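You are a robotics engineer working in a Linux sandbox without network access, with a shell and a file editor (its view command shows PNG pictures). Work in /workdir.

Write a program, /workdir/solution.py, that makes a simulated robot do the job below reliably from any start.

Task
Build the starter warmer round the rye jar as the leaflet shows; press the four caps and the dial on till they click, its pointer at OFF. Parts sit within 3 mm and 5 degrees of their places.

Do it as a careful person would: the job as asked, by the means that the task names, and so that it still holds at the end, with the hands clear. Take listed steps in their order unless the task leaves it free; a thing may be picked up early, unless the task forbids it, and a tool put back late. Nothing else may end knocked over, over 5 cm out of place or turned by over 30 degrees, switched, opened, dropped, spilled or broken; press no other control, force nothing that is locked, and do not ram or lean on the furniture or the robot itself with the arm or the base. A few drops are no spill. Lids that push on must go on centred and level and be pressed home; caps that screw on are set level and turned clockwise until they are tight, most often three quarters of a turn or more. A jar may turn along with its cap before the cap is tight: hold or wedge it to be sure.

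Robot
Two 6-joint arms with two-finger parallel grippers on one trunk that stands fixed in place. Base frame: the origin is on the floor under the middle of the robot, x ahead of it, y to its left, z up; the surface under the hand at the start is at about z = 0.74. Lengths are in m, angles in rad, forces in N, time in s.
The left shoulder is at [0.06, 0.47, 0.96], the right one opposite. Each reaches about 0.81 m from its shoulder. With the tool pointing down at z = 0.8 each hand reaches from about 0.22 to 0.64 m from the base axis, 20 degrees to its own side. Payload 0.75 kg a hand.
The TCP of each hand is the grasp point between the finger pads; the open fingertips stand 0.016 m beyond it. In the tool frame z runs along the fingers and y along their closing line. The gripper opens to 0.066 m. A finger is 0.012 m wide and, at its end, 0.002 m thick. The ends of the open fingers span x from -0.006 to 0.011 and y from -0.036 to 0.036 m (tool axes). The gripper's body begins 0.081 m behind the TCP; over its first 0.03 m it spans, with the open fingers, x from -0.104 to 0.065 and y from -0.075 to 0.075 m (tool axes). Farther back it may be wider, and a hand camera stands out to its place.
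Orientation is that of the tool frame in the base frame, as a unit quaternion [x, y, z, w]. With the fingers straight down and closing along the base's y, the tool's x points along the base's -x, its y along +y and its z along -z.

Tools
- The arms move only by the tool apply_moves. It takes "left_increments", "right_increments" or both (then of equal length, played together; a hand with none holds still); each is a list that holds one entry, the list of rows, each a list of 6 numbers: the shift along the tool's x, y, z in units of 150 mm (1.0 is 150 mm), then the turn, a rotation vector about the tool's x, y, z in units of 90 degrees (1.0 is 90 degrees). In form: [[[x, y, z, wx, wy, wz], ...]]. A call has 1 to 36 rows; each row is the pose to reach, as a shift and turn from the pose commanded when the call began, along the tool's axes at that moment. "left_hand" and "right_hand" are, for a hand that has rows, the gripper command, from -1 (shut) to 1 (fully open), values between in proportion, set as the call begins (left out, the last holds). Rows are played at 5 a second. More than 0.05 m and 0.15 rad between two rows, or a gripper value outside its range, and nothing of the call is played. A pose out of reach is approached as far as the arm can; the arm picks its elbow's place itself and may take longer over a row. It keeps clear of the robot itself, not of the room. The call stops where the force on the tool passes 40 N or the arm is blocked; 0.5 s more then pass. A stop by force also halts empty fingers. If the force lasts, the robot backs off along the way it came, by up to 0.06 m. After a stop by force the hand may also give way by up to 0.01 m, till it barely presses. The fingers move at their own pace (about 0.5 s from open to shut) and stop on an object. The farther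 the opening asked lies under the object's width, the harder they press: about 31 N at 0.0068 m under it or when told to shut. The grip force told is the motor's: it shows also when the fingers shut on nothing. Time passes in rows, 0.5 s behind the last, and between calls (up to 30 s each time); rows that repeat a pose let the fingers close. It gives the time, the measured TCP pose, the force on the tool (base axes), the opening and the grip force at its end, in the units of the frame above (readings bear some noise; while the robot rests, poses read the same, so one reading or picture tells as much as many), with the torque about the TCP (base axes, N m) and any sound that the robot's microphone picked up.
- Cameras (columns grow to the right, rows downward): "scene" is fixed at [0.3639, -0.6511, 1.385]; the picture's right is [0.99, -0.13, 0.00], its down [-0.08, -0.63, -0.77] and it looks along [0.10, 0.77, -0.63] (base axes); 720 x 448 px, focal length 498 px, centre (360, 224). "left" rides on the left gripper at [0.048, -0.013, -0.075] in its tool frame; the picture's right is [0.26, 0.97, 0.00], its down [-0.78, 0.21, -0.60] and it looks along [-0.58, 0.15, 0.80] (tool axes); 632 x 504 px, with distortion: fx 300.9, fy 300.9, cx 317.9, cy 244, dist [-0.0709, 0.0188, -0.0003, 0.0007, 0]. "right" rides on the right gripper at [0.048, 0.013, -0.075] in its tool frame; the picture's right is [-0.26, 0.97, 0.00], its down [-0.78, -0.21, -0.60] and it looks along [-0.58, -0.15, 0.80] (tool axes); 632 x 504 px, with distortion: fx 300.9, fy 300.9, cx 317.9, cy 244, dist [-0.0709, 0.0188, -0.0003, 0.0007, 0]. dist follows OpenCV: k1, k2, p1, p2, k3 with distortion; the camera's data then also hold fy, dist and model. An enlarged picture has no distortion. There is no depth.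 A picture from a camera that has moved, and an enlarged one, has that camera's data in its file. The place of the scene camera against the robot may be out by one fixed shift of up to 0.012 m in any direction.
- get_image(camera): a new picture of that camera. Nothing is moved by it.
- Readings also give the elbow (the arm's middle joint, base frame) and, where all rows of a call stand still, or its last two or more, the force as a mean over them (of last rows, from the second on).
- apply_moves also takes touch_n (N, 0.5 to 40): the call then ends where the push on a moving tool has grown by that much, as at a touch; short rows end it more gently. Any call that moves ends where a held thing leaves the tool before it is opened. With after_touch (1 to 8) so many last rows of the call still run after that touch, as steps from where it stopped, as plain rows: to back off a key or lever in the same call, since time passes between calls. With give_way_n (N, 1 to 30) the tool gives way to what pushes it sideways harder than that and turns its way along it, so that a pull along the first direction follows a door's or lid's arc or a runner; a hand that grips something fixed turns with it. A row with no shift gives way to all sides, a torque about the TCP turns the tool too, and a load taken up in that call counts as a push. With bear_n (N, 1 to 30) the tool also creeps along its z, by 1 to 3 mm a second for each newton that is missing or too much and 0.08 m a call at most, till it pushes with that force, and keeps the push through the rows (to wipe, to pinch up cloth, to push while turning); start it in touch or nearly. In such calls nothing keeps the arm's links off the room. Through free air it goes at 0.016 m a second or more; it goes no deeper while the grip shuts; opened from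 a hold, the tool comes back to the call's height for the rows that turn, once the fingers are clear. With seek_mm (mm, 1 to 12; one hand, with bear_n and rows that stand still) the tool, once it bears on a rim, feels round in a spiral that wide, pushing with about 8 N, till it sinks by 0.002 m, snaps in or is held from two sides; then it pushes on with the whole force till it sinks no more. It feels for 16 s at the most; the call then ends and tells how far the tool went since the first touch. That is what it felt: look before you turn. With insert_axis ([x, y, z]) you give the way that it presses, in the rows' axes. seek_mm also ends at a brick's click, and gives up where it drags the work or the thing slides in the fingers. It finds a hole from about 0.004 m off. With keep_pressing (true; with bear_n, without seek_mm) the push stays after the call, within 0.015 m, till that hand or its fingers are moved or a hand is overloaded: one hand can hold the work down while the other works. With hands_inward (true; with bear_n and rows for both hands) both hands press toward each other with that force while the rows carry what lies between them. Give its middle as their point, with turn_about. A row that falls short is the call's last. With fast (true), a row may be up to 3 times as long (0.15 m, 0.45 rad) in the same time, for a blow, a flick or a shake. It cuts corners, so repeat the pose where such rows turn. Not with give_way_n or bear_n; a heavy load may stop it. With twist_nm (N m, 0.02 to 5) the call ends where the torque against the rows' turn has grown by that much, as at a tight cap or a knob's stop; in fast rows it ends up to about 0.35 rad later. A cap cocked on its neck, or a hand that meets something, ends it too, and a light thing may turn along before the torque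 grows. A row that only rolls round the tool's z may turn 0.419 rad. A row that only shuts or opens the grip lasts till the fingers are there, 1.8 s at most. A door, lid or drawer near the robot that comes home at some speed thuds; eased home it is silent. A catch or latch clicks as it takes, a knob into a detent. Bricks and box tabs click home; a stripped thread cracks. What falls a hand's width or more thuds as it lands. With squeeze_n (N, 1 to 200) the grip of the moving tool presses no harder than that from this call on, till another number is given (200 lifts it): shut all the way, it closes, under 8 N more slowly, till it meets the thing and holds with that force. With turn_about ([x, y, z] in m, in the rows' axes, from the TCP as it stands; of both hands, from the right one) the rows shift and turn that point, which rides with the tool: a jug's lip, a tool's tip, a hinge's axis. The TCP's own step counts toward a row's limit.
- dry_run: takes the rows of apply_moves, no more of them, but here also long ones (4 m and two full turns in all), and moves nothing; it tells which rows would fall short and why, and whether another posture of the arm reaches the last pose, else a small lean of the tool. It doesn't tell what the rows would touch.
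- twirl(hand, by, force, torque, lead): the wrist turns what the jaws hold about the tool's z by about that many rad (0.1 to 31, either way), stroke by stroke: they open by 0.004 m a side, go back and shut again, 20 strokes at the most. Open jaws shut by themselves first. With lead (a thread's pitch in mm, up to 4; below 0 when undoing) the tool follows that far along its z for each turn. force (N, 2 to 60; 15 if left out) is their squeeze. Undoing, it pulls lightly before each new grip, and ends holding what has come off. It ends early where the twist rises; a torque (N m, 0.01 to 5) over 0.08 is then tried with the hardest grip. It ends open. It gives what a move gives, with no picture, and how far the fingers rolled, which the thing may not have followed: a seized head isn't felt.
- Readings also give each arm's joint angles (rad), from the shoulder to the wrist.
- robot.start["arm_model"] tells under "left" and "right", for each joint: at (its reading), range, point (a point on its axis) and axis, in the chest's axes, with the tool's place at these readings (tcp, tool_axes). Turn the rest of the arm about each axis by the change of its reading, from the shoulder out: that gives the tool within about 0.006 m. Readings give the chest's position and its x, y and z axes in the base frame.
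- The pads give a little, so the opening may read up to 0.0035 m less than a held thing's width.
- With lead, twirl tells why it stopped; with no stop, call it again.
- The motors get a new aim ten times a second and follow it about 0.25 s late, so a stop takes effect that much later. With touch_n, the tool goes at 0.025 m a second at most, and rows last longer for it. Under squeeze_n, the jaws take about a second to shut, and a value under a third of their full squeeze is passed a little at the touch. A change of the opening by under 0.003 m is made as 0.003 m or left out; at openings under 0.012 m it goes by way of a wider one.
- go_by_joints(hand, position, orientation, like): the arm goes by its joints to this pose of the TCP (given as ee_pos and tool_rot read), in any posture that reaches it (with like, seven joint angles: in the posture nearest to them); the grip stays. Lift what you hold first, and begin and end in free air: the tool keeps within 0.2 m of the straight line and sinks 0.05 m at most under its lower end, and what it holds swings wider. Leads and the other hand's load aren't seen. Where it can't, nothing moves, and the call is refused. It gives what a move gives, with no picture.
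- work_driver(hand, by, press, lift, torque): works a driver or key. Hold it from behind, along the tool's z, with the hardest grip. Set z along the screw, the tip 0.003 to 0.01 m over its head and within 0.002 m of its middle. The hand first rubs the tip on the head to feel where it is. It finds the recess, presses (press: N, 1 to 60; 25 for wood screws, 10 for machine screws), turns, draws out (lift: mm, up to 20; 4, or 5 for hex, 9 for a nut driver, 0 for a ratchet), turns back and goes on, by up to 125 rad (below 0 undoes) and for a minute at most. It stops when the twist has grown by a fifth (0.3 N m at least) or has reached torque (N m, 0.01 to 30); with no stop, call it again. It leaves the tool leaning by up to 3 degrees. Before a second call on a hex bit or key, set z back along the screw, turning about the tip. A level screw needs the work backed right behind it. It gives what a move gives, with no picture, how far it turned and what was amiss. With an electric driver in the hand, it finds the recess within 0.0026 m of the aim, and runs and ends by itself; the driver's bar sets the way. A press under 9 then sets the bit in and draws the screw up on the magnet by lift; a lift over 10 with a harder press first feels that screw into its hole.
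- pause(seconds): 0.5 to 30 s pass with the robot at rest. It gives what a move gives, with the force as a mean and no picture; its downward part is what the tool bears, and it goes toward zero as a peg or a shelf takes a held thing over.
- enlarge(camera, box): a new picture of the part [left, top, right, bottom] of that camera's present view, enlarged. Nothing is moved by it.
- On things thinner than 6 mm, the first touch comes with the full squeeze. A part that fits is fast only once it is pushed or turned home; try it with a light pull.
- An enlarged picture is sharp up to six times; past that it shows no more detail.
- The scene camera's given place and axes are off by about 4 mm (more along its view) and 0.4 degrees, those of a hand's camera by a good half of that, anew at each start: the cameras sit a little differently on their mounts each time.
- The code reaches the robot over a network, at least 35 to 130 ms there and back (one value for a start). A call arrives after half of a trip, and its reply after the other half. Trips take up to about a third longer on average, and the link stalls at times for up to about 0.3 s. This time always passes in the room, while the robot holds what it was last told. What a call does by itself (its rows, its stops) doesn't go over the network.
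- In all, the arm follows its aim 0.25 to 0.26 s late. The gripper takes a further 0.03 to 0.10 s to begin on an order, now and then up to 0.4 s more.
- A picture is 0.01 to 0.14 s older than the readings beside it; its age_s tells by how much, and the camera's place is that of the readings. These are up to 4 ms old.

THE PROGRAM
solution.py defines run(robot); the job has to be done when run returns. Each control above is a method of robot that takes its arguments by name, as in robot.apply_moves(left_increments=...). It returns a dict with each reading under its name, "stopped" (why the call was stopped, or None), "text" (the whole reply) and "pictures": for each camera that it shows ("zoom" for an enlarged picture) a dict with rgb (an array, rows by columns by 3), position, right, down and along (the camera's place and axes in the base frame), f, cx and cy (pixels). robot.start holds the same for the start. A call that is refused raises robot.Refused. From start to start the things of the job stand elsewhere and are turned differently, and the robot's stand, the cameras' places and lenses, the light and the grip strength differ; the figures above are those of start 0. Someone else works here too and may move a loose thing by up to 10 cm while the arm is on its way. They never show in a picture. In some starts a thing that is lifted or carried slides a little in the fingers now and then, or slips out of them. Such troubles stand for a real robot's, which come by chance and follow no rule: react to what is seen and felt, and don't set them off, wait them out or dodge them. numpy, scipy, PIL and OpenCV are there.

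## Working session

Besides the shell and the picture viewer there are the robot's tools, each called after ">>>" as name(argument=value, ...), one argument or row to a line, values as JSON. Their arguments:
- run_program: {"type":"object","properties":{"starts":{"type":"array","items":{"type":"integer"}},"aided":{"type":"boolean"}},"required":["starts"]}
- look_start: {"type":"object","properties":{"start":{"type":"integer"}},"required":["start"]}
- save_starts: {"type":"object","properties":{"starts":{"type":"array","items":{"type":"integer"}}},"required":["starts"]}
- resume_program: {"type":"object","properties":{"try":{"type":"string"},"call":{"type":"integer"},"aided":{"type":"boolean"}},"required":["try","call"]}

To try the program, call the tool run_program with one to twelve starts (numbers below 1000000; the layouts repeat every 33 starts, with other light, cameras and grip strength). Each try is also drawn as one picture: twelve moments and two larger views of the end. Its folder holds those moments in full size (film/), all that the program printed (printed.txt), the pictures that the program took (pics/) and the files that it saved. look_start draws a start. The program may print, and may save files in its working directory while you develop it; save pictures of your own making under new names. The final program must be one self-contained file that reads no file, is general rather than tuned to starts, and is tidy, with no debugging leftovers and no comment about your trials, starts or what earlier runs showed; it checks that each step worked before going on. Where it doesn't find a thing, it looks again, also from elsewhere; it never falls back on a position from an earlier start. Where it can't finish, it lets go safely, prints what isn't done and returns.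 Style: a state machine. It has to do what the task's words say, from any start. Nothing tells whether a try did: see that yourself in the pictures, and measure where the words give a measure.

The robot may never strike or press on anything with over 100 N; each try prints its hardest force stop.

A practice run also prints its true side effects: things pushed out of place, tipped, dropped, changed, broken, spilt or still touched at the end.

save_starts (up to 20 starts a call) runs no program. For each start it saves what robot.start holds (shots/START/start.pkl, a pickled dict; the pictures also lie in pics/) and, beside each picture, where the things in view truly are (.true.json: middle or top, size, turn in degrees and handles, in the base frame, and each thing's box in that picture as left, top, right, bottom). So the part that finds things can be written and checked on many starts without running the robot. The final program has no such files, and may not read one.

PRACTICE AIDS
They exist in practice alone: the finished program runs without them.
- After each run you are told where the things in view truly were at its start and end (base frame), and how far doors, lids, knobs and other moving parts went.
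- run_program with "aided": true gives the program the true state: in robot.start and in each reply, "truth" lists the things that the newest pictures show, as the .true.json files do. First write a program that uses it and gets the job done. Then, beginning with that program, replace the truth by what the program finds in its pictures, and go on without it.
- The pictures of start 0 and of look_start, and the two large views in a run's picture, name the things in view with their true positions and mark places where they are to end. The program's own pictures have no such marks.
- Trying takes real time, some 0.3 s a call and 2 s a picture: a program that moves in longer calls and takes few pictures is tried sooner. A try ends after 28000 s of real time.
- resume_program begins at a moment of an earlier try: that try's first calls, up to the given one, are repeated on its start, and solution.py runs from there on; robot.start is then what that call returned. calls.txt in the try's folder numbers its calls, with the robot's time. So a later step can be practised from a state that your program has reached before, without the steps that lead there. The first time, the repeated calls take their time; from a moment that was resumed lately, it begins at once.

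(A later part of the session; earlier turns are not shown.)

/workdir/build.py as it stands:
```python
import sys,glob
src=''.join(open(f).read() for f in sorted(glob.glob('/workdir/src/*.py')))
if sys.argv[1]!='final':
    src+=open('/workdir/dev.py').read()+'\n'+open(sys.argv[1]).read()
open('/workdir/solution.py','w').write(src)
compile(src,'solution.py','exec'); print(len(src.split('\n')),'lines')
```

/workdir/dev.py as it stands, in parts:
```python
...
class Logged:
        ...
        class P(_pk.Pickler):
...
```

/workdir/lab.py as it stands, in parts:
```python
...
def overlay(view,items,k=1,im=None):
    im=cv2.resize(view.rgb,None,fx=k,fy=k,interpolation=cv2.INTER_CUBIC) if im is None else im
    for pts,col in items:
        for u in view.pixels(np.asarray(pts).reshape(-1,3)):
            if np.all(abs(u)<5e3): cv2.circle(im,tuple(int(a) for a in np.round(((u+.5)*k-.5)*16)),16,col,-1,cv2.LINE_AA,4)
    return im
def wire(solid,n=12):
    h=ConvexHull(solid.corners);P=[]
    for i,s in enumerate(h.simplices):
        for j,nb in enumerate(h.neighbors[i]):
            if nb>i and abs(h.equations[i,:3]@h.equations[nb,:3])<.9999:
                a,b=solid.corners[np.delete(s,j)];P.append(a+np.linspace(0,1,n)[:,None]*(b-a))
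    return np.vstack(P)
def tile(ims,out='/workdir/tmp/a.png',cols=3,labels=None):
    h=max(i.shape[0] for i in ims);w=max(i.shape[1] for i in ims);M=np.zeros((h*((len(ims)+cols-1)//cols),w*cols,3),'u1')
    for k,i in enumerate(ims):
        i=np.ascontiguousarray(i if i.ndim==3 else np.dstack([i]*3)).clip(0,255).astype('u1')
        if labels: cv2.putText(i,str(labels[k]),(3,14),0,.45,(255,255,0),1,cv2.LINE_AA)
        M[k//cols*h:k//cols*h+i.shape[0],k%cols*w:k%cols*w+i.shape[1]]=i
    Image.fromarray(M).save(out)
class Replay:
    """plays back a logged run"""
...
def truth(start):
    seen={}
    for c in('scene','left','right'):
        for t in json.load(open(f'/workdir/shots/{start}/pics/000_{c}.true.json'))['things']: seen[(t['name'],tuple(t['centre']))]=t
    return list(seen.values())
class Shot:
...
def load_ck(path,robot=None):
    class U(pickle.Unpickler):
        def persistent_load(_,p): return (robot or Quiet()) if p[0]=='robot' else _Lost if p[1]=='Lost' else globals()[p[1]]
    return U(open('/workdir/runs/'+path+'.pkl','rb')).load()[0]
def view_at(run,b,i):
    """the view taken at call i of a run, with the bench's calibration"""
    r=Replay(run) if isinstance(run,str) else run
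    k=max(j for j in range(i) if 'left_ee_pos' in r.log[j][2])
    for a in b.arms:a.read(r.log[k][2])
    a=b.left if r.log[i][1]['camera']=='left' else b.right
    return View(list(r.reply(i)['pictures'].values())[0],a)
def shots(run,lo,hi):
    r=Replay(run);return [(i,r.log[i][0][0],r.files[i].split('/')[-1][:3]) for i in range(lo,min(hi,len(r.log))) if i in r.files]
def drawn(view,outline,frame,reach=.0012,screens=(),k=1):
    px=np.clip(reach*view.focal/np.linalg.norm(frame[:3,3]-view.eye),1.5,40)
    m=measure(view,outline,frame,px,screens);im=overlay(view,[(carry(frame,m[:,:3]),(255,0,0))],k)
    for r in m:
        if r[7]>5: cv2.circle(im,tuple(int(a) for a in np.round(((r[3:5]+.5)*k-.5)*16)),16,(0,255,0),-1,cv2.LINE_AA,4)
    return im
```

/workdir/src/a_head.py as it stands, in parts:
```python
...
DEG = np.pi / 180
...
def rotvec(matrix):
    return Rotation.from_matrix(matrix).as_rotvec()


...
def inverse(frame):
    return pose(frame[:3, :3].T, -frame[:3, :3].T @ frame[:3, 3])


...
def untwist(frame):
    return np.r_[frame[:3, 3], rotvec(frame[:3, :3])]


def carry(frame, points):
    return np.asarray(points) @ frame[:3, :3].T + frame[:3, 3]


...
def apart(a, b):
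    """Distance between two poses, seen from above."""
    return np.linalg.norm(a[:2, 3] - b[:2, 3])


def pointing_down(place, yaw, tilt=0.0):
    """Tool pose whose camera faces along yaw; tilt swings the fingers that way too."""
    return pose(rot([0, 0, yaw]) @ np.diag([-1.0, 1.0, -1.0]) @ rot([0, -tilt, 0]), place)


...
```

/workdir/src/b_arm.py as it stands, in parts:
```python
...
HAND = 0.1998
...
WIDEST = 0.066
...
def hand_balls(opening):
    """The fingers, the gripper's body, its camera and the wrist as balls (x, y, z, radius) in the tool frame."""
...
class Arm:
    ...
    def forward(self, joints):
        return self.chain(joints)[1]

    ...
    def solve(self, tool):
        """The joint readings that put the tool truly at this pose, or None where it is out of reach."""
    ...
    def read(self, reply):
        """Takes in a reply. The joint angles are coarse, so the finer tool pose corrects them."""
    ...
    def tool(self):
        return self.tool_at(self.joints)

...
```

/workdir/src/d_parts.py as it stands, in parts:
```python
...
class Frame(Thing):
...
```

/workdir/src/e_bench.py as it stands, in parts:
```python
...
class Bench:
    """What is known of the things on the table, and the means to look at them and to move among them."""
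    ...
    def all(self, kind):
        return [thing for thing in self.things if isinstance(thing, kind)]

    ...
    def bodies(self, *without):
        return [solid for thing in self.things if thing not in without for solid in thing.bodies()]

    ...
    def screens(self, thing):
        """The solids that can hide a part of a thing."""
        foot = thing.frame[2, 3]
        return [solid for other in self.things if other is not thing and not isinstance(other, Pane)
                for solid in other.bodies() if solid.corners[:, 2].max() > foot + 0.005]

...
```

```bash
cd /workdir && python3 - <<'E'
exec(open('/workdir/lab.py').read())
s=pickle.load(open('shots/0/start.pkl','rb'));print(s['arm_model']['left']['range'])
for run,ck,lo,hi,nm in (('024_start5','292',279,290,'left'),('024_start9','316',303,313,'left'),('024_start1','176',166,174,'left')):
    job,_=load_ck(run+'/ck_'+ck);b=job.bench;r=Replay(run);a=getattr(b,nm);print(run)
    j0=None
    for i in range(lo,hi):
        l=r.log[i]
        if 'left_ee_pos' not in l[2]:continue
        a.read(l[2])
        if j0 is None:j0=a.joints;t0=a.tool;print(j0)
        print(i,((a.joints-j0)*1e3).round(1),((a.tool[:3,3]-t0[:3,3])*1e3).round(1),(rotvec(t0[:3,:3].T@a.tool[:3,:3])*1e3).round(0),a.force,l[2][nm+'_ft_torque'],round(a.opening*1e3,1),l[2][nm+'_grasp_force'],[k for k in l[1] if 'incr' not in k])
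E
```

```text
[[-3.05433, 3.05433], [-1.81514, 1.22173], [0.0, 0.0], [0.03491, 3.10669], [-3.05433, 3.05433], [-1.8326, 2.19911], [-3.05433, 3.05433]]
024_start5
[0.91  1.003 0.806 0.012 1.19  0.154]
279 [0. 0. 0. 0. 0. 0.] [0. 0. 0.] [0. 0. 0.] [-7.1  7.2  4.6] [-0.07, -0.06, 0.0] 25.9 26.9 []
280 [-0.   0.4 -0.6  0.   0.2 -0. ] [ 0.  -0.  -0.1] [-0.  0. -0.] [-2.2  2.4  5.5] [0.13, 0.04, -0.04] 25.9 27.7 []
281 [ 0.  -0.   2.1 -0.5 -5.1  0.8] [ 0.3 -0.3 -0.5] [ 0. -3. -1.] [ 1.4 -1.8  9.2] [0.13, 0.11, -0.01] 25.9 26.7 []
282 [  0.7  17.6 -15.9  -2.3   3.3   3.9] [ 0.5 -0.7 -5.6] [-3.  5. -2.] [ 1.1 -2.8  6.1] [-0.03, 0.05, 0.0] 25.9 26.8 ['bear_n', 'seek_mm', 'insert_axis']
283 [  1.   17.6 -16.5  -2.2   4.5   4. ] [ 0.3 -0.7 -5.5] [-3.  5. -2.] [-1.6  3.1 -0.1] [-0.1, -0.02, 0.0] 25.9 27.1 []
284 [ 0.6 17.  -3.6 -0.5 -2.1  3.9] [-1.   0.9 -9.1] [-2. 11. -3.] [0.3 0.8 6. ] [-0.21, -0.25, -0.01] 25.9 27.1 []
285 [-0.3 16.8 -1.4  2.1 -3.7  4. ] [-1.2  1.1 -9.6] [ 0. 12. -5.] [ 1.5 -2.7 11.7] [-0.22, -0.29, -0.01] 25.9 27.1 []
286 [ 0.2 18.2  6.1  2.2 -0.5 -0.2] [ -3.2   3.3 -13. ] [-2. 24.  0.] [  9.9 -12.5  13.7] [-0.02, -0.14, 0.05] 25.4 26.8 []
287 [-0.1 16.6 10.3  2.  -4.3 -2.7] [ -3.1   3.5 -13.3] [-2. 23.  2.] [ 12.5 -16.8  24.2] [0.16, -0.14, 0.05] 25.1 26.6 []
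288 [  0.6  13.3  17.    3.7 -11.4  -3.5] [ -3.6   3.  -13.2] [ 1. 19.  3.] [ 5.9 -6.2  1.2] [0.1, 0.06, 0.02] 25.1 26.8 []
289 [  0.5  13.1  17.6   6.7 -15.6  -3.2] [ -3.6   2.1 -13.1] [ 4. 16.  2.] [ 4.4 -5.7 -0.5] [0.03, 0.11, 0.03] 42.1 0.0 ['left_hand']
024_start9
[ 1.056  0.969  0.876 -0.121  1.136  0.311]
303 [0. 0. 0. 0. 0. 0.] [0. 0. 0.] [0. 0. 0.] [ 1.8 -2.2  2.2] [0.14, 0.01, 0.01] 25.7 32.8 []
304 [-0.3  1.4 -0.   0.5 -2.4 -0.1] [ 0.2 -0.2 -0.8] [ 1. -1. -0.] [-0.7  1.2  5.5] [0.12, 0.1, 0.0] 25.7 33.4 []
305 [-0.2  1.3  0.9 -0.1 -4.4  0.7] [ 0.3 -0.3 -0.9] [ 1. -2. -1.] [-2.3  4.6  7.8] [0.0, 0.03, 0.0] 25.7 32.7 []
306 [  0.6  21.6 -24.2  -4.   13.6   4.5] [ 0.7 -0.3 -5.6] [-7.  9. -2.] [-3.8  7.4 -2.9] [-0.19, -0.18, 0.0] 25.7 32.9 ['bear_n', 'seek_mm', 'insert_axis']
307 [  0.3  20.9 -22.8  -3.7  12.1   4.4] [ 0.8 -0.3 -5.6] [-6.  9. -3.] [-1.4  0.7 -0.4] [0.0, -0.09, -0.02] 25.7 32.8 []
308 [-0.1 12.3 -5.2 -3.4 -3.9  4.8] [ 0.7  0.1 -5.6] [-4.  2. -3.] [  7.5 -13.3  12.6] [-0.06, 0.04, 0.04] 25.7 33.3 []
309 [-0.1 17.   1.5 -1.  -5.8  2.8] [ -0.9   1.8 -10.5] [-4. 12. -2.] [ 4.2 -6.4 10.6] [-0.33, -0.06, 0.0] 25.7 32.7 []
310 [-0.5 15.9  3.2  0.8 -6.1  3.1] [ -1.    2.  -10.4] [-3. 13. -3.] [  9.1 -16.9  16.5] [-0.04, 0.0, 0.03] 25.7 32.7 []
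311 [-0.7 17.   4.7  3.  -4.9  5. ] [ -1.7   2.5 -11.5] [-2. 17. -6.] [  9.4 -16.2  17.9] [-0.12, -0.04, 0.05] 25.7 32.9 []
312 [  0.3  15.1   9.6   1.3 -11.4   4.8] [ -1.9   2.2 -11.8] [-2. 13. -4.] [ 3.5 -9.1  1.1] [0.16, 0.06, 0.02] 25.4 33.0 []
024_start1
[ 1.009  0.469  1.824 -0.163  0.857 -1.43 ]
166 [0. 0. 0. 0. 0. 0.] [0. 0. 0.] [0. 0. 0.] [ 0.2 -0.1  2.6] [0.13, 0.09, 0.05] 25.3 32.9 []
167 [ 0.4  0.1  0.6 -1.5 -1.4  0.9] [ 0.1 -0.  -0.1] [-1.  1.  0.] [-0.8  0.3 12. ] [0.22, 0.14, 0.07] 25.3 33.4 []
168 [ -1.4  16.9   5.8  -3.3 -25.4   3.3] [ 0.5  0.2 -8.3] [-3. -0. -0.] [-0.2  0.9  5.7] [-0.05, -0.04, 0.0] 25.3 32.8 ['bear_n', 'seek_mm', 'insert_axis']
169 [ -1.5  16.6   5.3  -1.9 -23.9   2.2] [ 0.4  0.2 -8.1] [-2. -1. -0.] [-0.7  1.6 -0.5] [-0.05, -0.11, -0.01] 25.3 32.5 []
170 [ -1.7  16.2   7.6  -2.4 -27.7   1.6] [ 0.4  0.4 -8.4] [-4. -1.  1.] [ 2.6 -5.5 12.8] [0.08, 0.02, -0.01] 25.3 32.8 []
171 [ -3.2  15.2  14.1  -2.8 -36.6   4. ] [ 0.5  1.2 -9.4] [-7. -2. -2.] [ 4.1 -7.  15. ] [0.04, 0.03, 0.0] 25.3 32.6 []
172 [ -3.1  15.1  14.   -2.1 -37.3   2.7] [ 0.4  1.  -9.4] [-8. -2. -1.] [ 1.9 -2.6 -1.4] [0.18, 0.07, -0.01] 25.3 32.7 []
173 [ -3.1  14.8  17.   -2.1 -42.1   2.9] [ 0.3  1.1 -9.9] [-10.  -3.  -1.] [ 2.3 -2.9 -1.5] [0.12, 0.08, 0.04] 42.4 0.0 ['left_hand']
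```

```bash
cd /workdir && grep -v "^   glide" runs/024_start4/trace.txt | sed -n 1,32p | cut -c1-200; echo ======; awk '/^@4[45][0-9] /{p=1} p' runs/024_start5/trace.txt | grep -v "^   glide" | cut -c1-200 | sed -n '1,12p'; echo ...; tail -26 runs/024_start5/trace.txt | cut -c1-330; echo =====;  tail -16 runs/024_start9/trace.txt | cut -c1-200; grep -B4 Setback runs/024_start2/trace.txt | grep -v glide | cut -c1-200
```

```text
@56 116s arrange
drag pane rack left tilt -0 [0.522 0.166] -> [0.494 0.185] 10
   sight pane [ 1.2  0.1  0.5 -0.   0.  -2.1] 0.9 43
   sight pane [-0.2 -0.3 -0.5  0.1  0.1 -2.3] 1.0 41
   grip [ 0.3 -0.1 -1.   1.  -0.7 -3.5] 1.8
@74 158s arrange
pick heat plate left tilt -0 cost 1.5 [0.274 0.117] -> [0.556 0.308] -15
   sight heat plate [-0.4  0.5 -0.7  0.4  0.5  0. ] 1.0 72
   sight heat plate [-0.1  0.  -0.9  0.3  0.9  0. ] 0.99 71
   grip [ 0.7 -0.2  0.9 -1.4 -5.1  9. ] 56.800000000000004
   [92 178.5s] stopped in row 5 (left hand): the held thing left the tool; the commanded pose is now the measured one
Setback: the left arm was stopped: stopped in row 5 (left hand): the held thing left the tool; the commanded pose is now the measured one.
@92 178s recover
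@98 186s arrange
pick heat plate left tilt -0 cost 1.6 [0.269 0.121] -> [0.556 0.308] -30
   sight heat plate [-1.3  1.4 -0.7  0.2  0.6  0. ] 1.0 72
   sight heat plate [-0.1 -0.1 -0.8  0.2  1.2  0. ] 1.0 72
   grip [-0.5 -0.4  0.7  2.6  9.3 -4.4] 56.599999999999994
   hold [ 0.  -0.2 -0.3 -0.8  1.  -0.1] 1.0 58
@130 222s arrange
pick dial left tilt -10 cost 0.9 [0.361 0.179] -> [0.28  0.228] 75
   sight dial [ 0.9 -0.7  1.1  0.4  0.8 21. ] 0.97 91
   sight dial [ 0.1 -0.1  0.4  0.2  0.9 -0.9] 0.93 87
   grip [-0.7  0.9  0.7  4.7  4.8 -8.6] 25.4
   hold [ 0.2 -0.3 -0.4 -0.8 -2.7  4.5] 1.0 61
@160 257s arrange
drag base right tilt -0 [ 0.429 -0.032] -> [0.339 0.035] -52
   sight base [ 0.2 -0.1  0.2 -0.1  0.3  0.5] 0.81 42
   sight base [-0.   0.5 -0.8  0.2  0.8 -0.7] 0.83 35
   grip [-0.3  0.9  0.1 -8.6 -7.1  6. ] 9.6
   drag [ 8.   3.2  0.   0.   0.  -0.6] 0.91 [ -4.3 -10.4   3.6] 9.6
   drag [  8.5   7.1   0.    0.    0.  -10.3] 0.94 [ -4.7 -13.2   3.9] 9.6
======
@459 596s choose
pick post left tilt -0 cost 0.0 [0.491 0.308] -> [0.44  0.127] -6
   sight post [  1.1  -6.7   0.8  -0.3   2.1 -15.4] 0.24 17
Setback: the post is not where it was.
@461 600s recover
@467 606s choose
pick post left tilt -0 cost 0.0 [0.487 0.31 ] -> [0.44  0.127] -5
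   sight post [ 0.6 -0.1 -1.3 -0.2  1.6  3.2] 0.94 68
   sight post [-0.1  0.  -0.9 -1.2  1.5 -1.4] 0.88 63
   grip [ 0.5 -0.2  0.2 -0.7  2.   2.5] 15.100000000000001
   hold [-0.3  0.3  6.7  9.9 -5.2  0.5] 0.92 97
   base [ 0.1  0.1  0.1  0.7 -0.4  2.5] 0.78 79
...
   seek [ -7.5  -2.5  90.  -17.5   3.3  -4.5]
   [587 734.6s] the left tool went since the first touch: [-0.0069, -0.0037, -0.0168] | stopped in row 1 (left hand): it sank and bears again, or is held from two sides; the commanded pose is now the measured one
   seek [-13.7 -10.1  72.2 -41.2  -1.7   7.3]
   down 72.2 [-1.  -1.6  2.9]
   hold [ -1.5   0.6   5.7   0.    0.1 -13.6] 0.24 18
   base [ 0.3 -0.4 -0.4 -1.7 -3.7 -0.4] 0.78 210
   [606 753.6s] the left tool went since the first touch: [-0.0047, -0.0013, -0.008] | stopped in row 1 (left hand): it sank and bears again, or is held from two sides; the commanded pose is now the measured one
   glide 1.9,-1.2,110/2 2.5,-0.5,109/0 1.8,1.3,105/2 1.7,0.3,105/2 -0.1,-0.0,102/2 -0.2,0.3,99/2 0.2,-0.3,99/1 -0.1,-0.3,96/1 -0.6,0.3,93/2 -1.0,1.0,88/1 -0.6,-0.2,87/4 -2.2,-1.2,84/6 -1.8,-2.2,84/7 -2.8,-3.3,80/9
   seek [ -8.8  -6.7  69.8 -17.6   4.6 -19.4]
   [608 766.3s] the left tool went since the first touch: [0.0017, -0.0007, -0.0563]
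   seek [   6.4  -30.8  -28.  -107.1  -75.2  -37.8]
   down -27.9 [-3.6  4.9 26.6]
   [610 769.0s] stops so far: 1, the hardest at 50 N | stopped in row 3 (left hand): the force on the tool passed its limit at 50 N (the readings are from after the stop); the commanded pose is now the measured one
   [611 770.5s] stops so far: 1, the hardest at 50 N | stopped in row 3 (left hand): the held thing left the tool; the commanded pose is now the measured one
Setback: the left arm was stopped: stopped in row 3 (left hand): the held thing left the tool; the commanded pose is now the measured one.
@611 770s recover
   [612 771.8s] stops so far: 1, the hardest at 50 N
   [613 773.6s] stops so far: 1, the hardest at 50 N
@613 774s choose
reseat pane left tilt -10 cost 1.3 [0.39  0.027] -> [0.39  0.027] 0
   [614 775.9s] stops so far: 1, the hardest at 50 N
   sight pane [  0.    2.   -0.1  -0.1  -0.  -59.9] 0.03 1
Setback: the pane is not where it was.
@615 776s recover
Setback: the pane has fallen.
@615 776s recover
=====
@552 729s recover
@558 737s choose
pick pane left tilt -10 cost 1.0 [0.499 0.23 ] -> [0.343 0.004] -97
   sight pane [ 1.1 -2.   0.1  0.1  0.1  1.5] 0.02 1
Setback: the pane is not where it was.
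@560 743s recover
@566 750s choose
pick pane left tilt -10 cost 1.0 [0.5  0.23] -> [0.343 0.004] -97
   sight pane [ 1.2 -1.8  0.1  0.1  0.1 11.8] 0.0 0
Setback: the pane is not where it was.
@568 756s recover
@574 764s choose
pick pane left tilt -10 cost 1.0 [0.5  0.23] -> [0.343 0.004] -97
   sight pane [ 0.5 -1.6  0.3  0.1 -0.  -7.5] 0.0 0
Setback: the pane is not where it was.
@576 770s recover
pick pane left tilt 5 cost 0.7 [0.518 0.212] -> [0.39  0.062] -16
   sight pane [ -1.5  -0.3  -0.5   0.1  -0.  -35.9] 0.63 31
   sight pane [-0.6  0.  -0.5  0.   0.1  6.1] 0.41 16
Setback: the pane is not where it was.
--
pick pane left tilt 5 cost 0.7 [0.559 0.23 ] -> [0.293 0.041] -14
   sight pane [ 0.2 -0.7 -0.1  0.1  0.1 -6.8] 0.76 37
   sight pane [-0.4  0.2 -0.7  0.   0.2  8.2] 0.44 17
Setback: the pane is not where it was.
--
   check [ 0.  -0.1  0.7  2.7  0.  -1.7] 0.84 26
@629 790s choose
pick pane left tilt -10 cost 1.0 [0.598 0.25 ] -> [0.331 0.1  ] 77
   sight pane [  0.2  -1.7  -0.    0.1   0.1 -49.1] 0.16 8
Setback: the pane is not where it was.
```

```bash
cd /workdir && awk '/^pick pane/{p=1} p' runs/024_start5/trace.txt | head -14 | cut -c1-330; python3 - <<'E'
exec(open('/workdir/lab.py').read())
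ims=[];labs=[]
for run,ck,i in (('024_start9','558',560),('024_start2','629',631),('024_start2','489',489),('024_start2','567',567)):
    job,_=load_ck(run+'/ck_'+ck);b=job.bench;r=Replay(run)
    v=view_at(r,b,i)
    p=min(b.all(Pane),key=lambda p:apart(p.frame,v.tool))
    ims.append(overlay(v,[(wire(p.bodies()[0],14),(255,0,0))]));labs.append(f'{run} {i}')
job,_=load_ck('024_start5/ck_611');b=job.bench;r=Replay('024_start5');S=shots('024_start5',550,611);print(S)
for i,_,_ in S[-4:-3]+S[-1:]:
    ims.append(view_at(r,b,i).rgb);labs.append(i)
tile(ims,labels=labs)
E
```

```text
pick pane left tilt -10 cost 1.0 [0.476 0.198] -> [0.39  0.027] -102
   sight pane [ -0.2   1.5  -0.7  -0.1   0.1 -53.3] 0.94 48
   glide 0.2,-3.0,14/2 0.7,-0.2,12/1 0.4,0.2,10/2 0.5,0.4,9/1 0.4,0.4,7/2 0.4,0.2,4/2 0.4,0.2,3/2 0.3,0.3,1/3 -0.2,0.5,-1/1
   sight pane [ 0.1  0.4 -0.2 -0.1  0.  -0. ] 0.72 31
   grip [ 0.3  0.3  1.3  6.3  3.1 -8.9] 1.9
   hold [ 1.8  0.6  2.6 -0.   0.5 -3.5] 0.86 65
   base [-0.1  0.4 -0.4 -0.  -2.6  3.2] 0.73 196
   hold [ 0.6 -0.1 -0.3 -0.   0.4  0.6] 0.82 62
   base [ 0.3  0.  -0.3 -0.5 -2.8 -0.1] 0.77 207
   [585 728.1s] the left tool went since the first touch: [-0.004, -0.0008, -0.0067] | stopped in row 1 (left hand): it sank and bears again, or is held from two sides; the commanded pose is now the measured one
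   glide 1.5,-0.8,111/4 0.9,-0.6,111/4 0.5,-0.5,111/4 0.8,-0.8,110/6 0.3,-0.7,108/6 -1.0,-0.5,105/7 -1.1,-0.2,104/7 -1.0,-0.5,103/7 -1.1,-0.5,103/7 -1.0,-0.5,103/5 -0.9,-1.0,103/7 -0.9,-0.9,103/7 -0.8,-0.9,103/4 -1.0,-0.8,103/3 -0.2,-0.5,103/6 -0.1,-1.2,102/8 -2.2,-0.5,98/10
   seek [ -7.5  -2.5  90.  -17.5   3.3  -4.5]
   [587 734.6s] the left tool went since the first touch: [-0.0069, -0.0037, -0.0168] | stopped in row 1 (left hand): it sank and bears again, or is held from two sides; the commanded pose is now the measured one
   seek [-13.7 -10.1  72.2 -41.2  -1.7   7.3]
[(561, 'e', '606'), (565, 'g', '611'), (567, 'g', '613'), (591, 'g', '637')]
```

View /workdir/tmp/a.png

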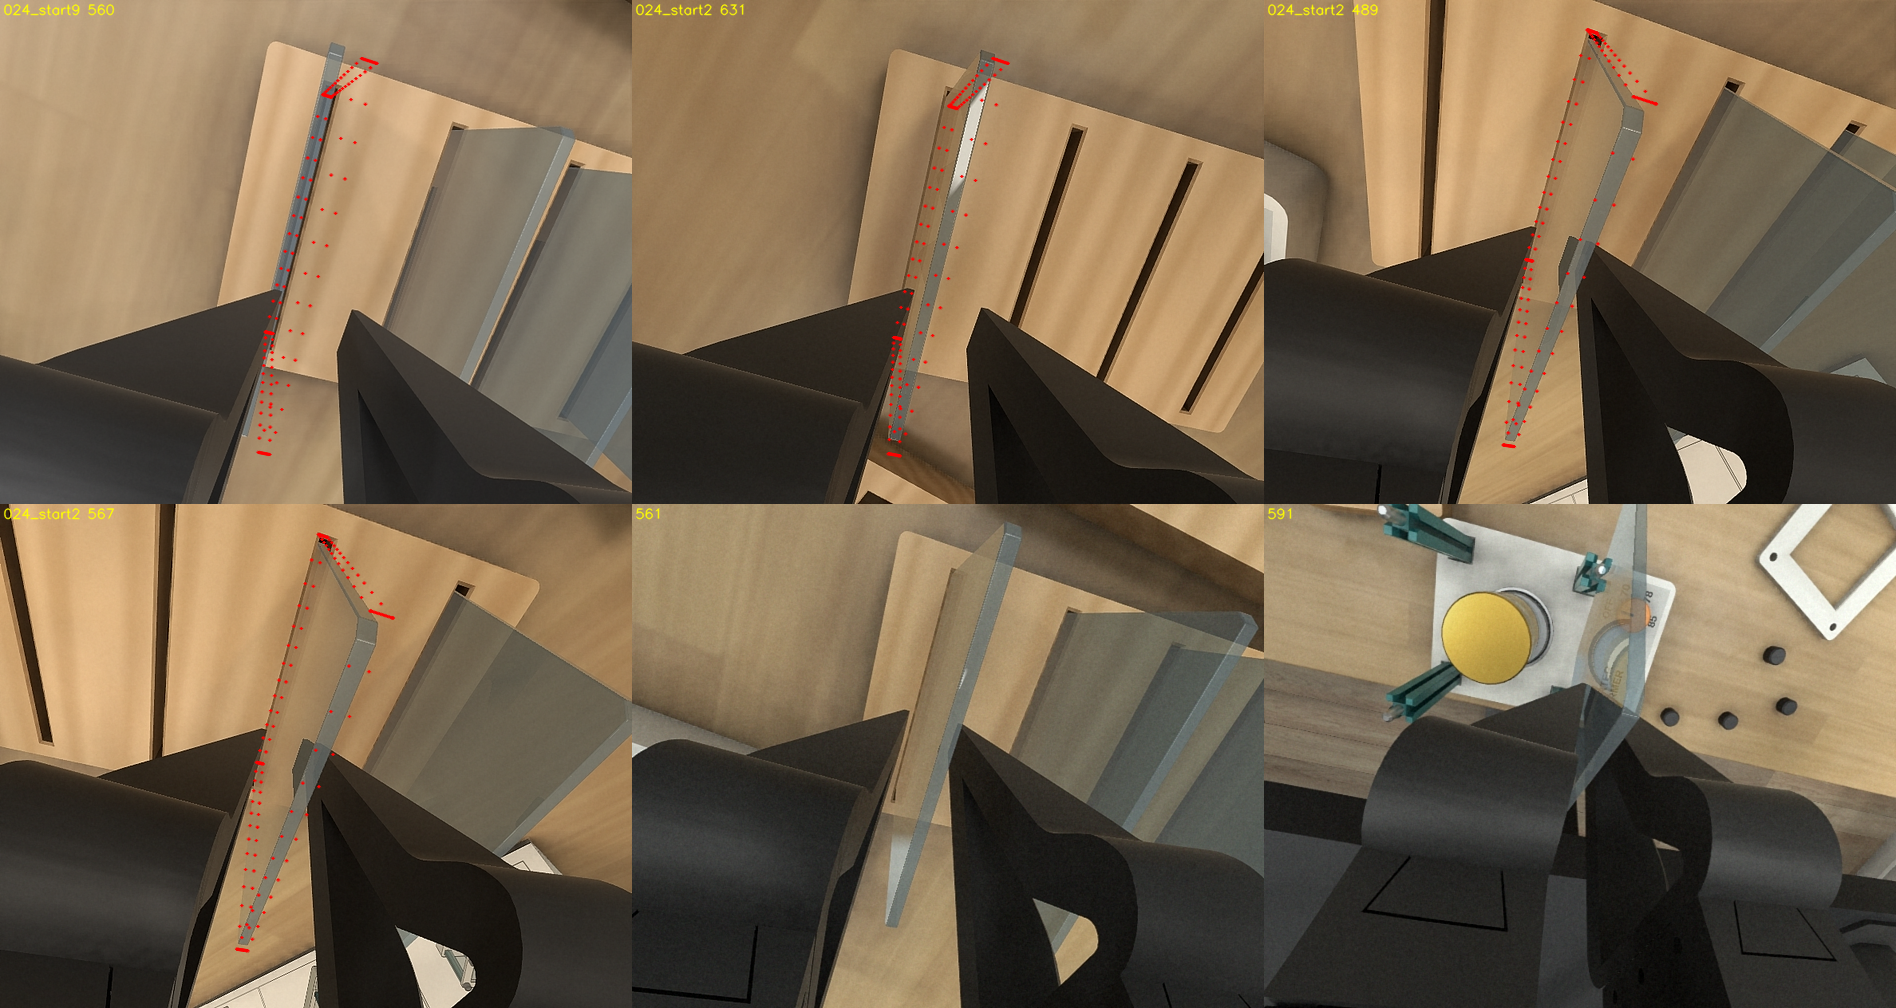

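```bash
cd /workdir && python3 - <<'E'
exec(open('/workdir/lab.py').read())
ims=[];labs=[]
job,_=load_ck('024_start5/ck_611');b=job.bench;r=Replay('024_start5')
for i in (565,567):
    ims.append(cv2.resize(view_at(r,b,i).rgb[:,130:510],None,fx=1.7,fy=1.7,interpolation=cv2.INTER_CUBIC));labs.append(i)
job,_=load_ck('024_start2/ck_629');b=job.bench;r=Replay('024_start2')
for i in (597,):
    ims.append(cv2.resize(view_at(r,b,i).rgb[:,130:510],None,fx=1.7,fy=1.7,interpolation=cv2.INTER_CUBIC));labs.append(i)
tile(ims,labels=labs)
E
```

```text
(no output)
```

View /workdir/tmp/a.png

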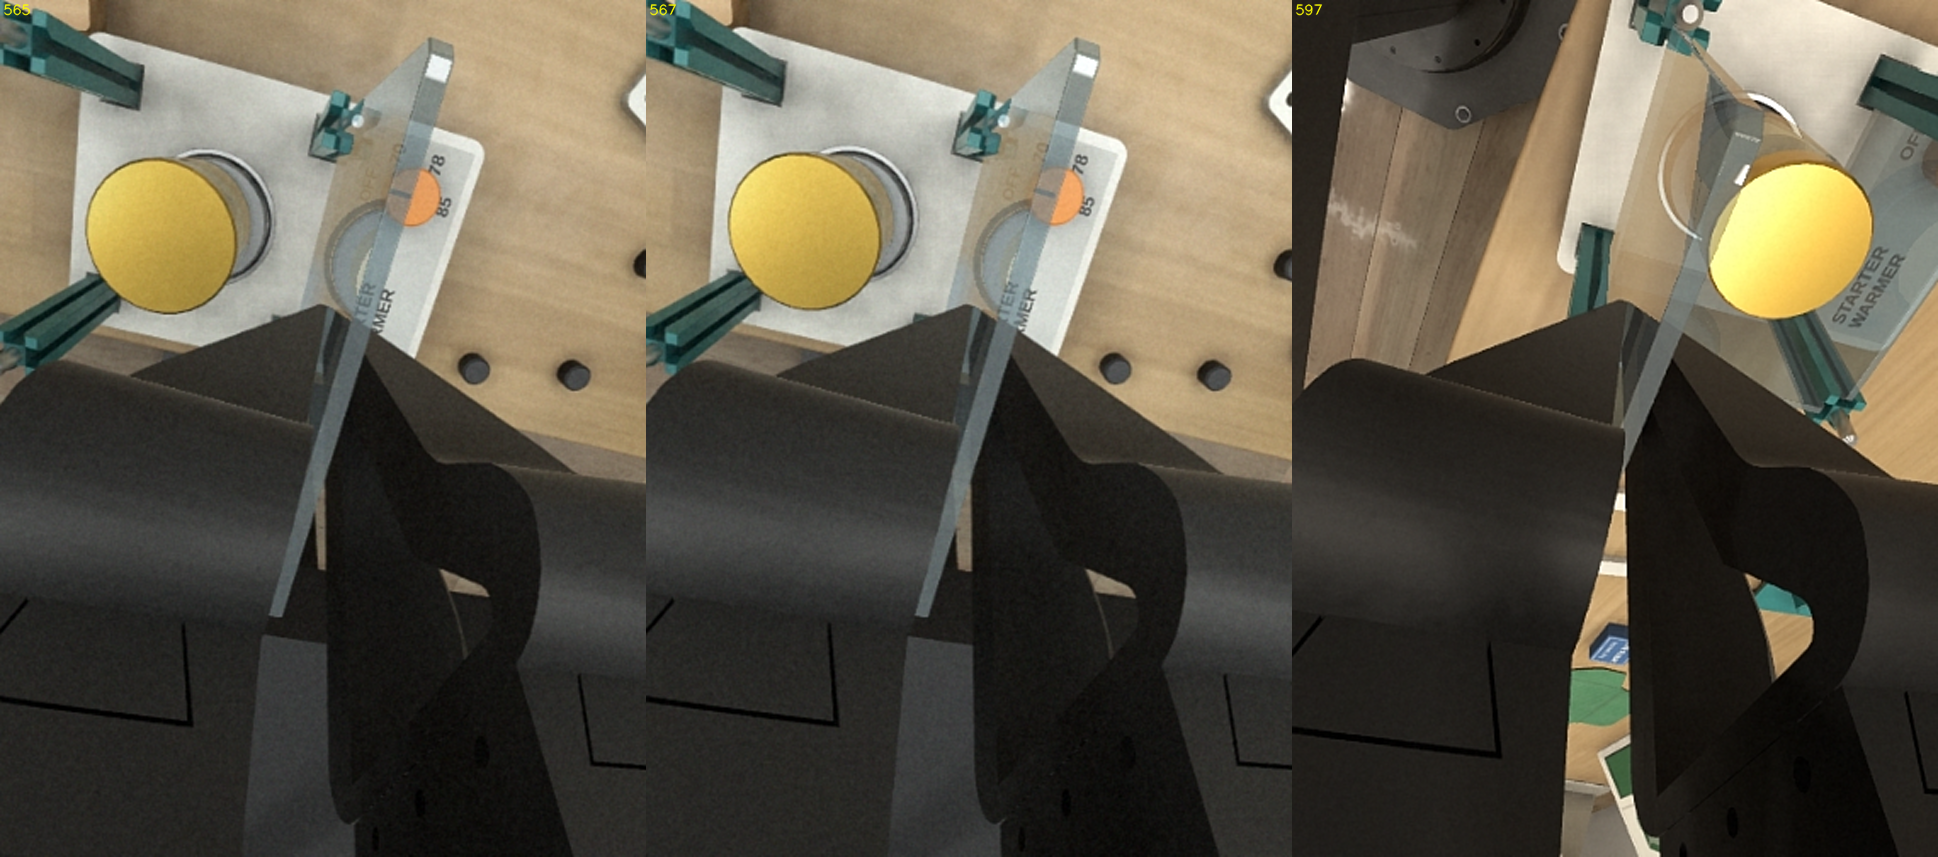

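```bash
cd /workdir
cat > exp/r_body.py <<'E'
def dev_run(robot):
    b=Bench(robot);out=[]
    for arm in b.arms:
        origin=inverse(arm.forward(arm.joints));units=np.array([0.15]*3+[np.pi/2]*3)
        for y in (0.3,0.1,-0.1):
            for z in (0.755,0.89,1.05):
                for yaw,tilt in ((0,0),(0,25),(-90,0),(-90,20),(-150,-20),(-150,0)):
                    if arm.name=='right' and (yaw,tilt)!=(0,0):continue
                    xs=np.arange(0.34,0.08,-0.008)
                    T=[pointing_down((x,y*arm.side,z),yaw*DEG*arm.side,tilt*DEG) for x in xs]
                    if any(arm.solve(t) is None for t in T[:12]):continue
                    try: r=robot._r.dry_run(**{arm.name+'_increments':[[(untwist(origin@t)/units).tolist() for t in T]]})
                    except robot.Refused as e: print('ref',str(e)[:100]);continue
                    out.append((arm.name,y,z,yaw,tilt,xs,r['text']))
    _pk.dump(out,open('body.pkl','wb'));print(len(out),out[0][-1][:700])
E
python3 build.py exp/r_body.py
```

```text
2130 lines
```

>>> run_program(
  starts=[0],
)

```text
start 0: the program ran to its end; ended at 5 s after 43 calls; force stops 0; side effects: none; picture: runs/025_start0/film.png
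truly, at the start (base frame, m): warmer base middle [0.378, 0.064, 0.762], turned 93.0 degrees; heat plate middle [0.338, 0.223, 0.746], turned -98.0 degrees; rye starter jar middle [0.548, -0.014, 0.778], turned 30.0 degrees; corner post middle [0.446, 0.35, 0.813], turned -90.0 degrees; warmer pane middle [0.432, 0.239, 0.794], turned -94.0 degrees; corner post middle [0.496, 0.35, 0.813], turned -90.0 degrees; warmer pane middle [0.477, 0.236, 0.794], turned -94.0 degrees; corner post middle [0.546, 0.35, 0.813], turned -90.0 degrees; warmer pane middle [0.522, 0.233, 0.794], turned -94.0 degrees; corner post middle [0.596, 0.35, 0.813], turned -90.0 degrees; warmer pane middle [0.567, 0.23, 0.794], turned -94.0 degrees; top frame middle [0.449, -0.206, 0.744], turned 148.0 degrees; warmer lid middle [0.606, -0.122, 0.755], turned 71.0 degrees; post cap middle [0.293, -0.072, 0.746], turned -91.0 degrees; post cap middle [0.334, -0.049, 0.746], turned -169.0 degrees; post cap middle [0.333, -0.093, 0.746], turned -34.0 degrees
truly, at the end (base frame, m): warmer base middle [0.378, 0.064, 0.762], turned 93.0 degrees; heat plate middle [0.338, 0.223, 0.746], turned -98.0 degrees; rye starter jar middle [0.548, -0.014, 0.778], turned 30.0 degrees; corner post middle [0.446, 0.35, 0.813], turned -90.0 degrees; warmer pane middle [0.432, 0.239, 0.794], turned -94.0 degrees; corner post middle [0.496, 0.35, 0.813], turned -90.0 degrees; warmer pane middle [0.477, 0.236, 0.794], turned -94.0 degrees; corner post middle [0.546, 0.35, 0.813], turned -90.0 degrees; warmer pane middle [0.522, 0.233, 0.794], turned -94.0 degrees; corner post middle [0.596, 0.35, 0.813], turned -90.0 degrees; warmer pane middle [0.567, 0.23, 0.794], turned -94.0 degrees; top frame middle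 [0.449, -0.206, 0.744], turned 148.0 degrees; warmer lid middle [0.606, -0.122, 0.755], turned 71.0 degrees; post cap middle [0.293, -0.072, 0.746], turned -91.0 degrees; post cap middle [0.334, -0.049, 0.746], turned -169.0 degrees; post cap middle [0.333, -0.093, 0.746], turned -34.0 degrees
43 left hand would fall short: row 15, 16, 17, 18, 19, 20, 21, 22, 23, 24, 25, 26, 27, 28, 29, 30, 31, 32, 33 (row 15: the arm would meet the robot's body; short by 0.007 m and 0.0 rad; no clear posture reaches the last pose from here)
```

```bash
cd /workdir && python3 - <<'E'
exec(open('/workdir/lab.py').read())
b=Bench(Shot(0))
for name,y,z,yaw,tilt,xs,text in pickle.load(open('runs/025_start0/body.pkl','rb')):
    m=re.search(r'row (\d+): (.*?); short by (\S+) m and (\S+) rad',text);arm=getattr(b,name)
    if not m: print(name,y,z,yaw,tilt,'none');continue
    k=int(m[1])-1;x=xs[k]+float(m[3])
    T=pointing_down((x,y*arm.side,z),yaw*DEG*arm.side,tilt*DEG);j=arm.solve(T)
    B=hand_balls(WIDEST);P=carry(T,B[:,:3]);i=(P[:,0]-B[:,3]).argmin()
    print(name[0],y,z,yaw,tilt,'x %.3f'%x,m[2][-18:],m[4],'minx %.3f'%(P[i,0]-B[i,3]),'z %.3f y %.2f'%(P[i,2],P[i,1]), 'wrist',carry(T,[0,0,-HAND]).round(3))
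E
```

```text
l 0.3 0.755 0 0 x 0.235 t the robot's body 0.0 minx 0.165 z 0.839 y 0.27 wrist [0.235 0.3   0.955]
l 0.3 0.755 -90 0 x 0.251 t the robot's body 0.0 minx 0.171 z 0.844 y 0.26 wrist [0.251 0.3   0.955]
l 0.3 0.755 -90 20 x 0.251 t the robot's body 0.0 minx 0.171 z 0.852 y 0.29 wrist [0.251 0.368 0.943]
l 0.3 0.755 -150 -20 x 0.311 t the robot's body 0.0 minx 0.179 z 0.811 y 0.26 wrist [0.252 0.266 0.943]
l 0.3 0.755 -150 0 x 0.228 t the robot's body 0.0 minx 0.119 z 0.850 y 0.27 wrist [0.228 0.3   0.955]
left 0.3 0.89 0 0 none
left 0.3 0.89 0 25 none
left 0.3 0.89 -90 0 none
left 0.3 0.89 -90 20 none
left 0.3 0.89 -150 -20 none
left 0.3 0.89 -150 0 none
left 0.3 1.05 0 0 none
l 0.3 1.05 0 25 x 0.088 t the robot's body 0.0 minx -0.055 z 1.243 y 0.27 wrist [0.004 0.3   1.231]
left 0.3 1.05 -90 0 none
left 0.3 1.05 -90 20 none
left 0.3 1.05 -150 -20 none
left 0.3 1.05 -150 0 none
l 0.1 0.755 0 0 x 0.232 t the robot's body 0.0 minx 0.162 z 0.839 y 0.07 wrist [0.232 0.1   0.955]
l 0.1 0.755 0 25 x 0.269 t the robot's body 0.0 minx 0.126 z 0.948 y 0.08 wrist [0.185 0.1   0.936]
l 0.1 0.755 -90 0 x 0.249 t the robot's body 0.0 minx 0.169 z 0.844 y 0.06 wrist [0.249 0.1   0.955]
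l 0.1 0.755 -90 20 x 0.251 t the robot's body 0.0 minx 0.171 z 0.852 y 0.09 wrist [0.251 0.168 0.943]
l 0.1 0.755 -150 -20 x 0.311 t the robot's body 0.0 minx 0.179 z 0.811 y 0.06 wrist [0.252 0.066 0.943]
l 0.1 0.755 -150 0 x 0.228 t the robot's body 0.0 minx 0.119 z 0.850 y 0.07 wrist [0.228 0.1   0.955]
left 0.1 0.89 0 0 none
left 0.1 0.89 0 25 none
left 0.1 0.89 -90 0 none
left 0.1 0.89 -90 20 none
left 0.1 0.89 -150 -20 none
left 0.1 0.89 -150 0 none
left 0.1 1.05 0 0 none
left 0.1 1.05 0 25 none
left 0.1 1.05 -90 0 none
left 0.1 1.05 -90 20 none
left 0.1 1.05 -150 -20 none
left 0.1 1.05 -150 0 none
l -0.1 0.755 -90 20 x 0.251 t the robot's body 0.0 minx 0.171 z 0.852 y -0.11 wrist [ 0.251 -0.032  0.943]
l -0.1 0.89 -90 20 x 0.374 meet the other arm 0.14 minx 0.294 z 0.987 y -0.11 wrist [ 0.374 -0.032  1.078]
r 0.3 0.755 0 0 x 0.235 t the robot's body 0.0 minx 0.165 z 0.839 y -0.33 wrist [ 0.235 -0.3    0.955]
right 0.3 0.89 0 0 none
right 0.3 1.05 0 0 none
r 0.1 0.755 0 0 x 0.232 t the robot's body 0.0 minx 0.162 z 0.839 y -0.13 wrist [ 0.232 -0.1    0.955]
right 0.1 0.89 0 0 none
right 0.1 1.05 0 0 none
```

```bash
cd /workdir && python3 - <<'E'
exec(open('/workdir/lab.py').read())
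seen={}
for s in range(20):
    for t in truth(s): seen.setdefault(t['name'],set()).add((tuple(t['size']),t['centre'][2]))
for k,v in seen.items():print(k,v)
E
for s in 0 2; do awk '/^pick top frame/{p=1} p' runs/024_start$s/trace.txt | grep -E "pick|base|check|hold|down" | cut -c1-120 | head -24; done
```

```text
warmer base {((0.136, 0.193, 0.044), 0.762)}
heat plate {((0.058, 0.058, 0.012), 0.746)}
rye starter jar {((0.054, 0.054, 0.076), 0.778)}
corner post {((0.016, 0.016, 0.134), 0.813)}
warmer pane {((0.091, 0.003, 0.096), 0.794)}
top frame {((0.122, 0.122, 0.008), 0.744)}
warmer lid {((0.086, 0.086, 0.03), 0.755)}
post cap {((0.018, 0.018, 0.013), 0.746)}
pick top frame right tilt 5 cost 0.5 [ 0.446 -0.21 ] -> [0.349 0.06 ] -55
   hold [ 0.2  0.4  0.6 -7.9 -2.7  0.8] 0.65 34
   base [ 0.1  0.  -0.  -0.1  0.1  0.2] 0.15 4
   hold [-0.  -0.1  0.1 -1.7 -1.5 -0.2] 0.73 38
   base [ 0.3 -0.3  0.1 -0.   0.  -0.7] 0.29 7
   down -1.1 [ 2.6  5.  12.9]
   base [-0.4  0.5 -0.3 -0.1  0.2  1.2] 0.41 7
   check [-0.1  0.4 -1.5 11.6  0.   4.3] 0.92 80
pick cap right tilt 10 cost 1.0 [ 0.331 -0.097] -> [0.402 0.012] 48
   hold [-0.2  0.2 -0.  -0.3 -0.2  0.1] 1.0 13
   base [-0.2  0.  -0.4 -0.2  0.5  3.7] 0.66 42
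   hold [ 0.1  0.1  0.1 -0.2  0.2  0.1] 1.0 13
   base [-0.2 -0.4  1.4  0.3 -0.7 -2.5] 0.55 23
   down 0.5 [3.3 3.7 9.4]
   base [-0.2  0.5 -1.5 -0.5  0.8 -3.9] 0.61 34
   check [-0.   0.7  0.7  1.1  0.   0. ] 1.0 58
pick cap right tilt -5 cost 0.2 [ 0.331 -0.251] -> [0.301 0.007] -58
   hold [-0.3  0.2  0.1 -0.5 -0.8 -0. ] 0.91 10
   base [ 0.9 -0.2 -0.9  0.1  0.5 -2. ] 0.72 46
   hold [ 0.   0.   0.1 -0.1 -0.2 -0. ] 1.0 11
   base [ 0.   0.5 -0.5 -0.1 -0.  -0.9] 0.55 30
   down 0.9 [ 3.   5.5 10.1]
   base [ 0.3  0.9 -0.   0.   0.  -3.3] 0.73 44
   check [-0.9 -1.1 -0.1  0.8 -0.   0. ] 0.93 54
pick top frame right tilt 5 cost 0.2 [ 0.456 -0.248] -> [0.342 0.051] -5
   hold [ 0.1  0.3  0.3 -7.8 -4.9 -2.2] 0.8 52
   base [ 0.   0.  -0.1  0.2 -0.3 -0.5] 0.28 11
   hold [ 0.  -0.1  0.2 -2.6  0.2  0.4] 0.82 53
   base [-0.   0.1 -0.  -0.1  0.1  0.7] 0.19 6
   down -1.2 [ 2.7  4.6 12.4]
   base [-0.8  0.9 -0.6  0.1  0.1 -0.5] 0.33 7
   check [-0.5  0.7 -2.3  1.5  0.   0.2] 0.96 88
pick cap right tilt 10 cost 1.0 [ 0.37  -0.145] -> [0.401 0.013] 57
   hold [ 0.   0.2  0.2 -0.3  0.6  0.1] 1.0 15
   base [-1.2 -0.6  0.3  0.  -0.8 -1.2] 0.8 59
   hold [ 0.1  0.1 -0.1 -0.1  0.1 -0. ] 1.0 15
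   base [-0.2  0.   0.1 -0.1 -0.2  0.5] 0.73 44
   down 0.9 [ 4.7  5.4 11.5]
   base [-0.1  0.8 -1.8  0.2 -0.7  0.6] 0.75 47
   check [1.1 0.9 0.8 0.5 0.  0. ] 1.0 58
pick cap right tilt -0 cost 0.0 [ 0.302 -0.16 ] -> [ 0.303 -0.01 ] 12
   hold [-0.1  0.3 -0.  -0.4 -0.1  0.2] 1.0 14
   base [-0.2 -0.2  0.   0.1 -0.   0.9] 1.0 15
   hold [ 0.   0.  -0.  -0.   0.1  0. ] 1.0 14
   base [-0.3 -0.3  0.   0.1 -0.1  0.6] 1.0 7
   down 1.6 [1.8 2.  9.5]
   base [-0.1  0.9  0.   0.1 -0.   1.6] 0.94 64
   check [ 1.6 -0.7  0.2  0.2  0.   0. ] 1.0 58
```

```bash
cd /workdir && grep -E "^@|^pick" runs/024_start0/trace.txt | tail -14 | cut -c1-90; python3 - <<'E'
exec(open('/workdir/lab.py').read())
print(shots('024_start0',630,845));print(shots('024_start4',860,900))
E
```

```text
pick pane left tilt -5 cost 0.7 [0.566 0.224] -> [0.347 0.11 ] -83
@605 713s choose
pick top frame right tilt 5 cost 0.5 [ 0.446 -0.21 ] -> [0.349 0.06 ] -55
@657 764s choose
pick cap right tilt 10 cost 1.0 [ 0.331 -0.097] -> [0.402 0.012] 48
@693 802s choose
pick cap right tilt -5 cost 0.2 [ 0.331 -0.251] -> [0.301 0.007] -58
@727 838s choose
pick cap right tilt 30 cost 5.1 [ 0.332 -0.052] -> [0.396 0.112] -58
@762 897s choose
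pick cap right tilt 20 cost 2.3 [ 0.291 -0.076] -> [0.297 0.108] -73
@801 938s choose
pick lid right tilt 20 cost 2.0 [ 0.604 -0.128] -> [0.348 0.06 ] 21
@842 978s choose
[(630, 'g', '676'), (656, 'g', '702'), (657, 'e', '703'), (659, 'e', '706'), (670, 'e', '717'), (674, 'g', '721'), (676, 'g', '723'), (692, 'g', '739'), (693, 'e', '740'), (695, 'e', '742'), (706, 'e', '754'), (710, 'g', '758'), (712, 'g', '760'), (726, 'g', '774'), (727, 'e', '775'), (729, 'e', '778'), (744, 'e', '793'), (748, 'g', '797'), (750, 'g', '799'), (761, 'g', '810'), (762, 'e', '811'), (764, 'e', '813'), (776, 'e', '826'), (780, 'g', '830'), (782, 'g', '832'), (800, 'g', '850'), (801, 'e', '851'), (803, 'e', '853'), (821, 'e', '871'), (825, 'g', '876'), (827, 'g', '878'), (841, 'g', '892'), (842, 'e', '893')]
[(861, 'g', '914'), (864, 'e', '917'), (873, 'e', '926'), (877, 'g', '931'), (879, 'g', '933'), (896, 'g', '950'), (897, 'e', '951'), (899, 'e', '953')]
```

```bash
cd /workdir && python3 - <<'E'
exec(open('/workdir/lab.py').read())
ims=[];labs=[]
for run,ck,I in (('024_start0','657',(630,676,712)),('024_start0','762',(750,827)),('024_start4','897',(879,))):
    job,_=load_ck(run+'/ck_'+ck);b=job.bench;r=Replay(run)
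    for i in I:
        v=view_at(r,b,i);fr=b.all(Frame)[0]
        ims.append(drawn(v,Frame.outline,fr.frame,0.003,b.screens(fr)) if i!=630 else v.rgb);labs.append(f'{run} {i}')
tile(ims,labels=labs)
E
```

```text
(no output)
```

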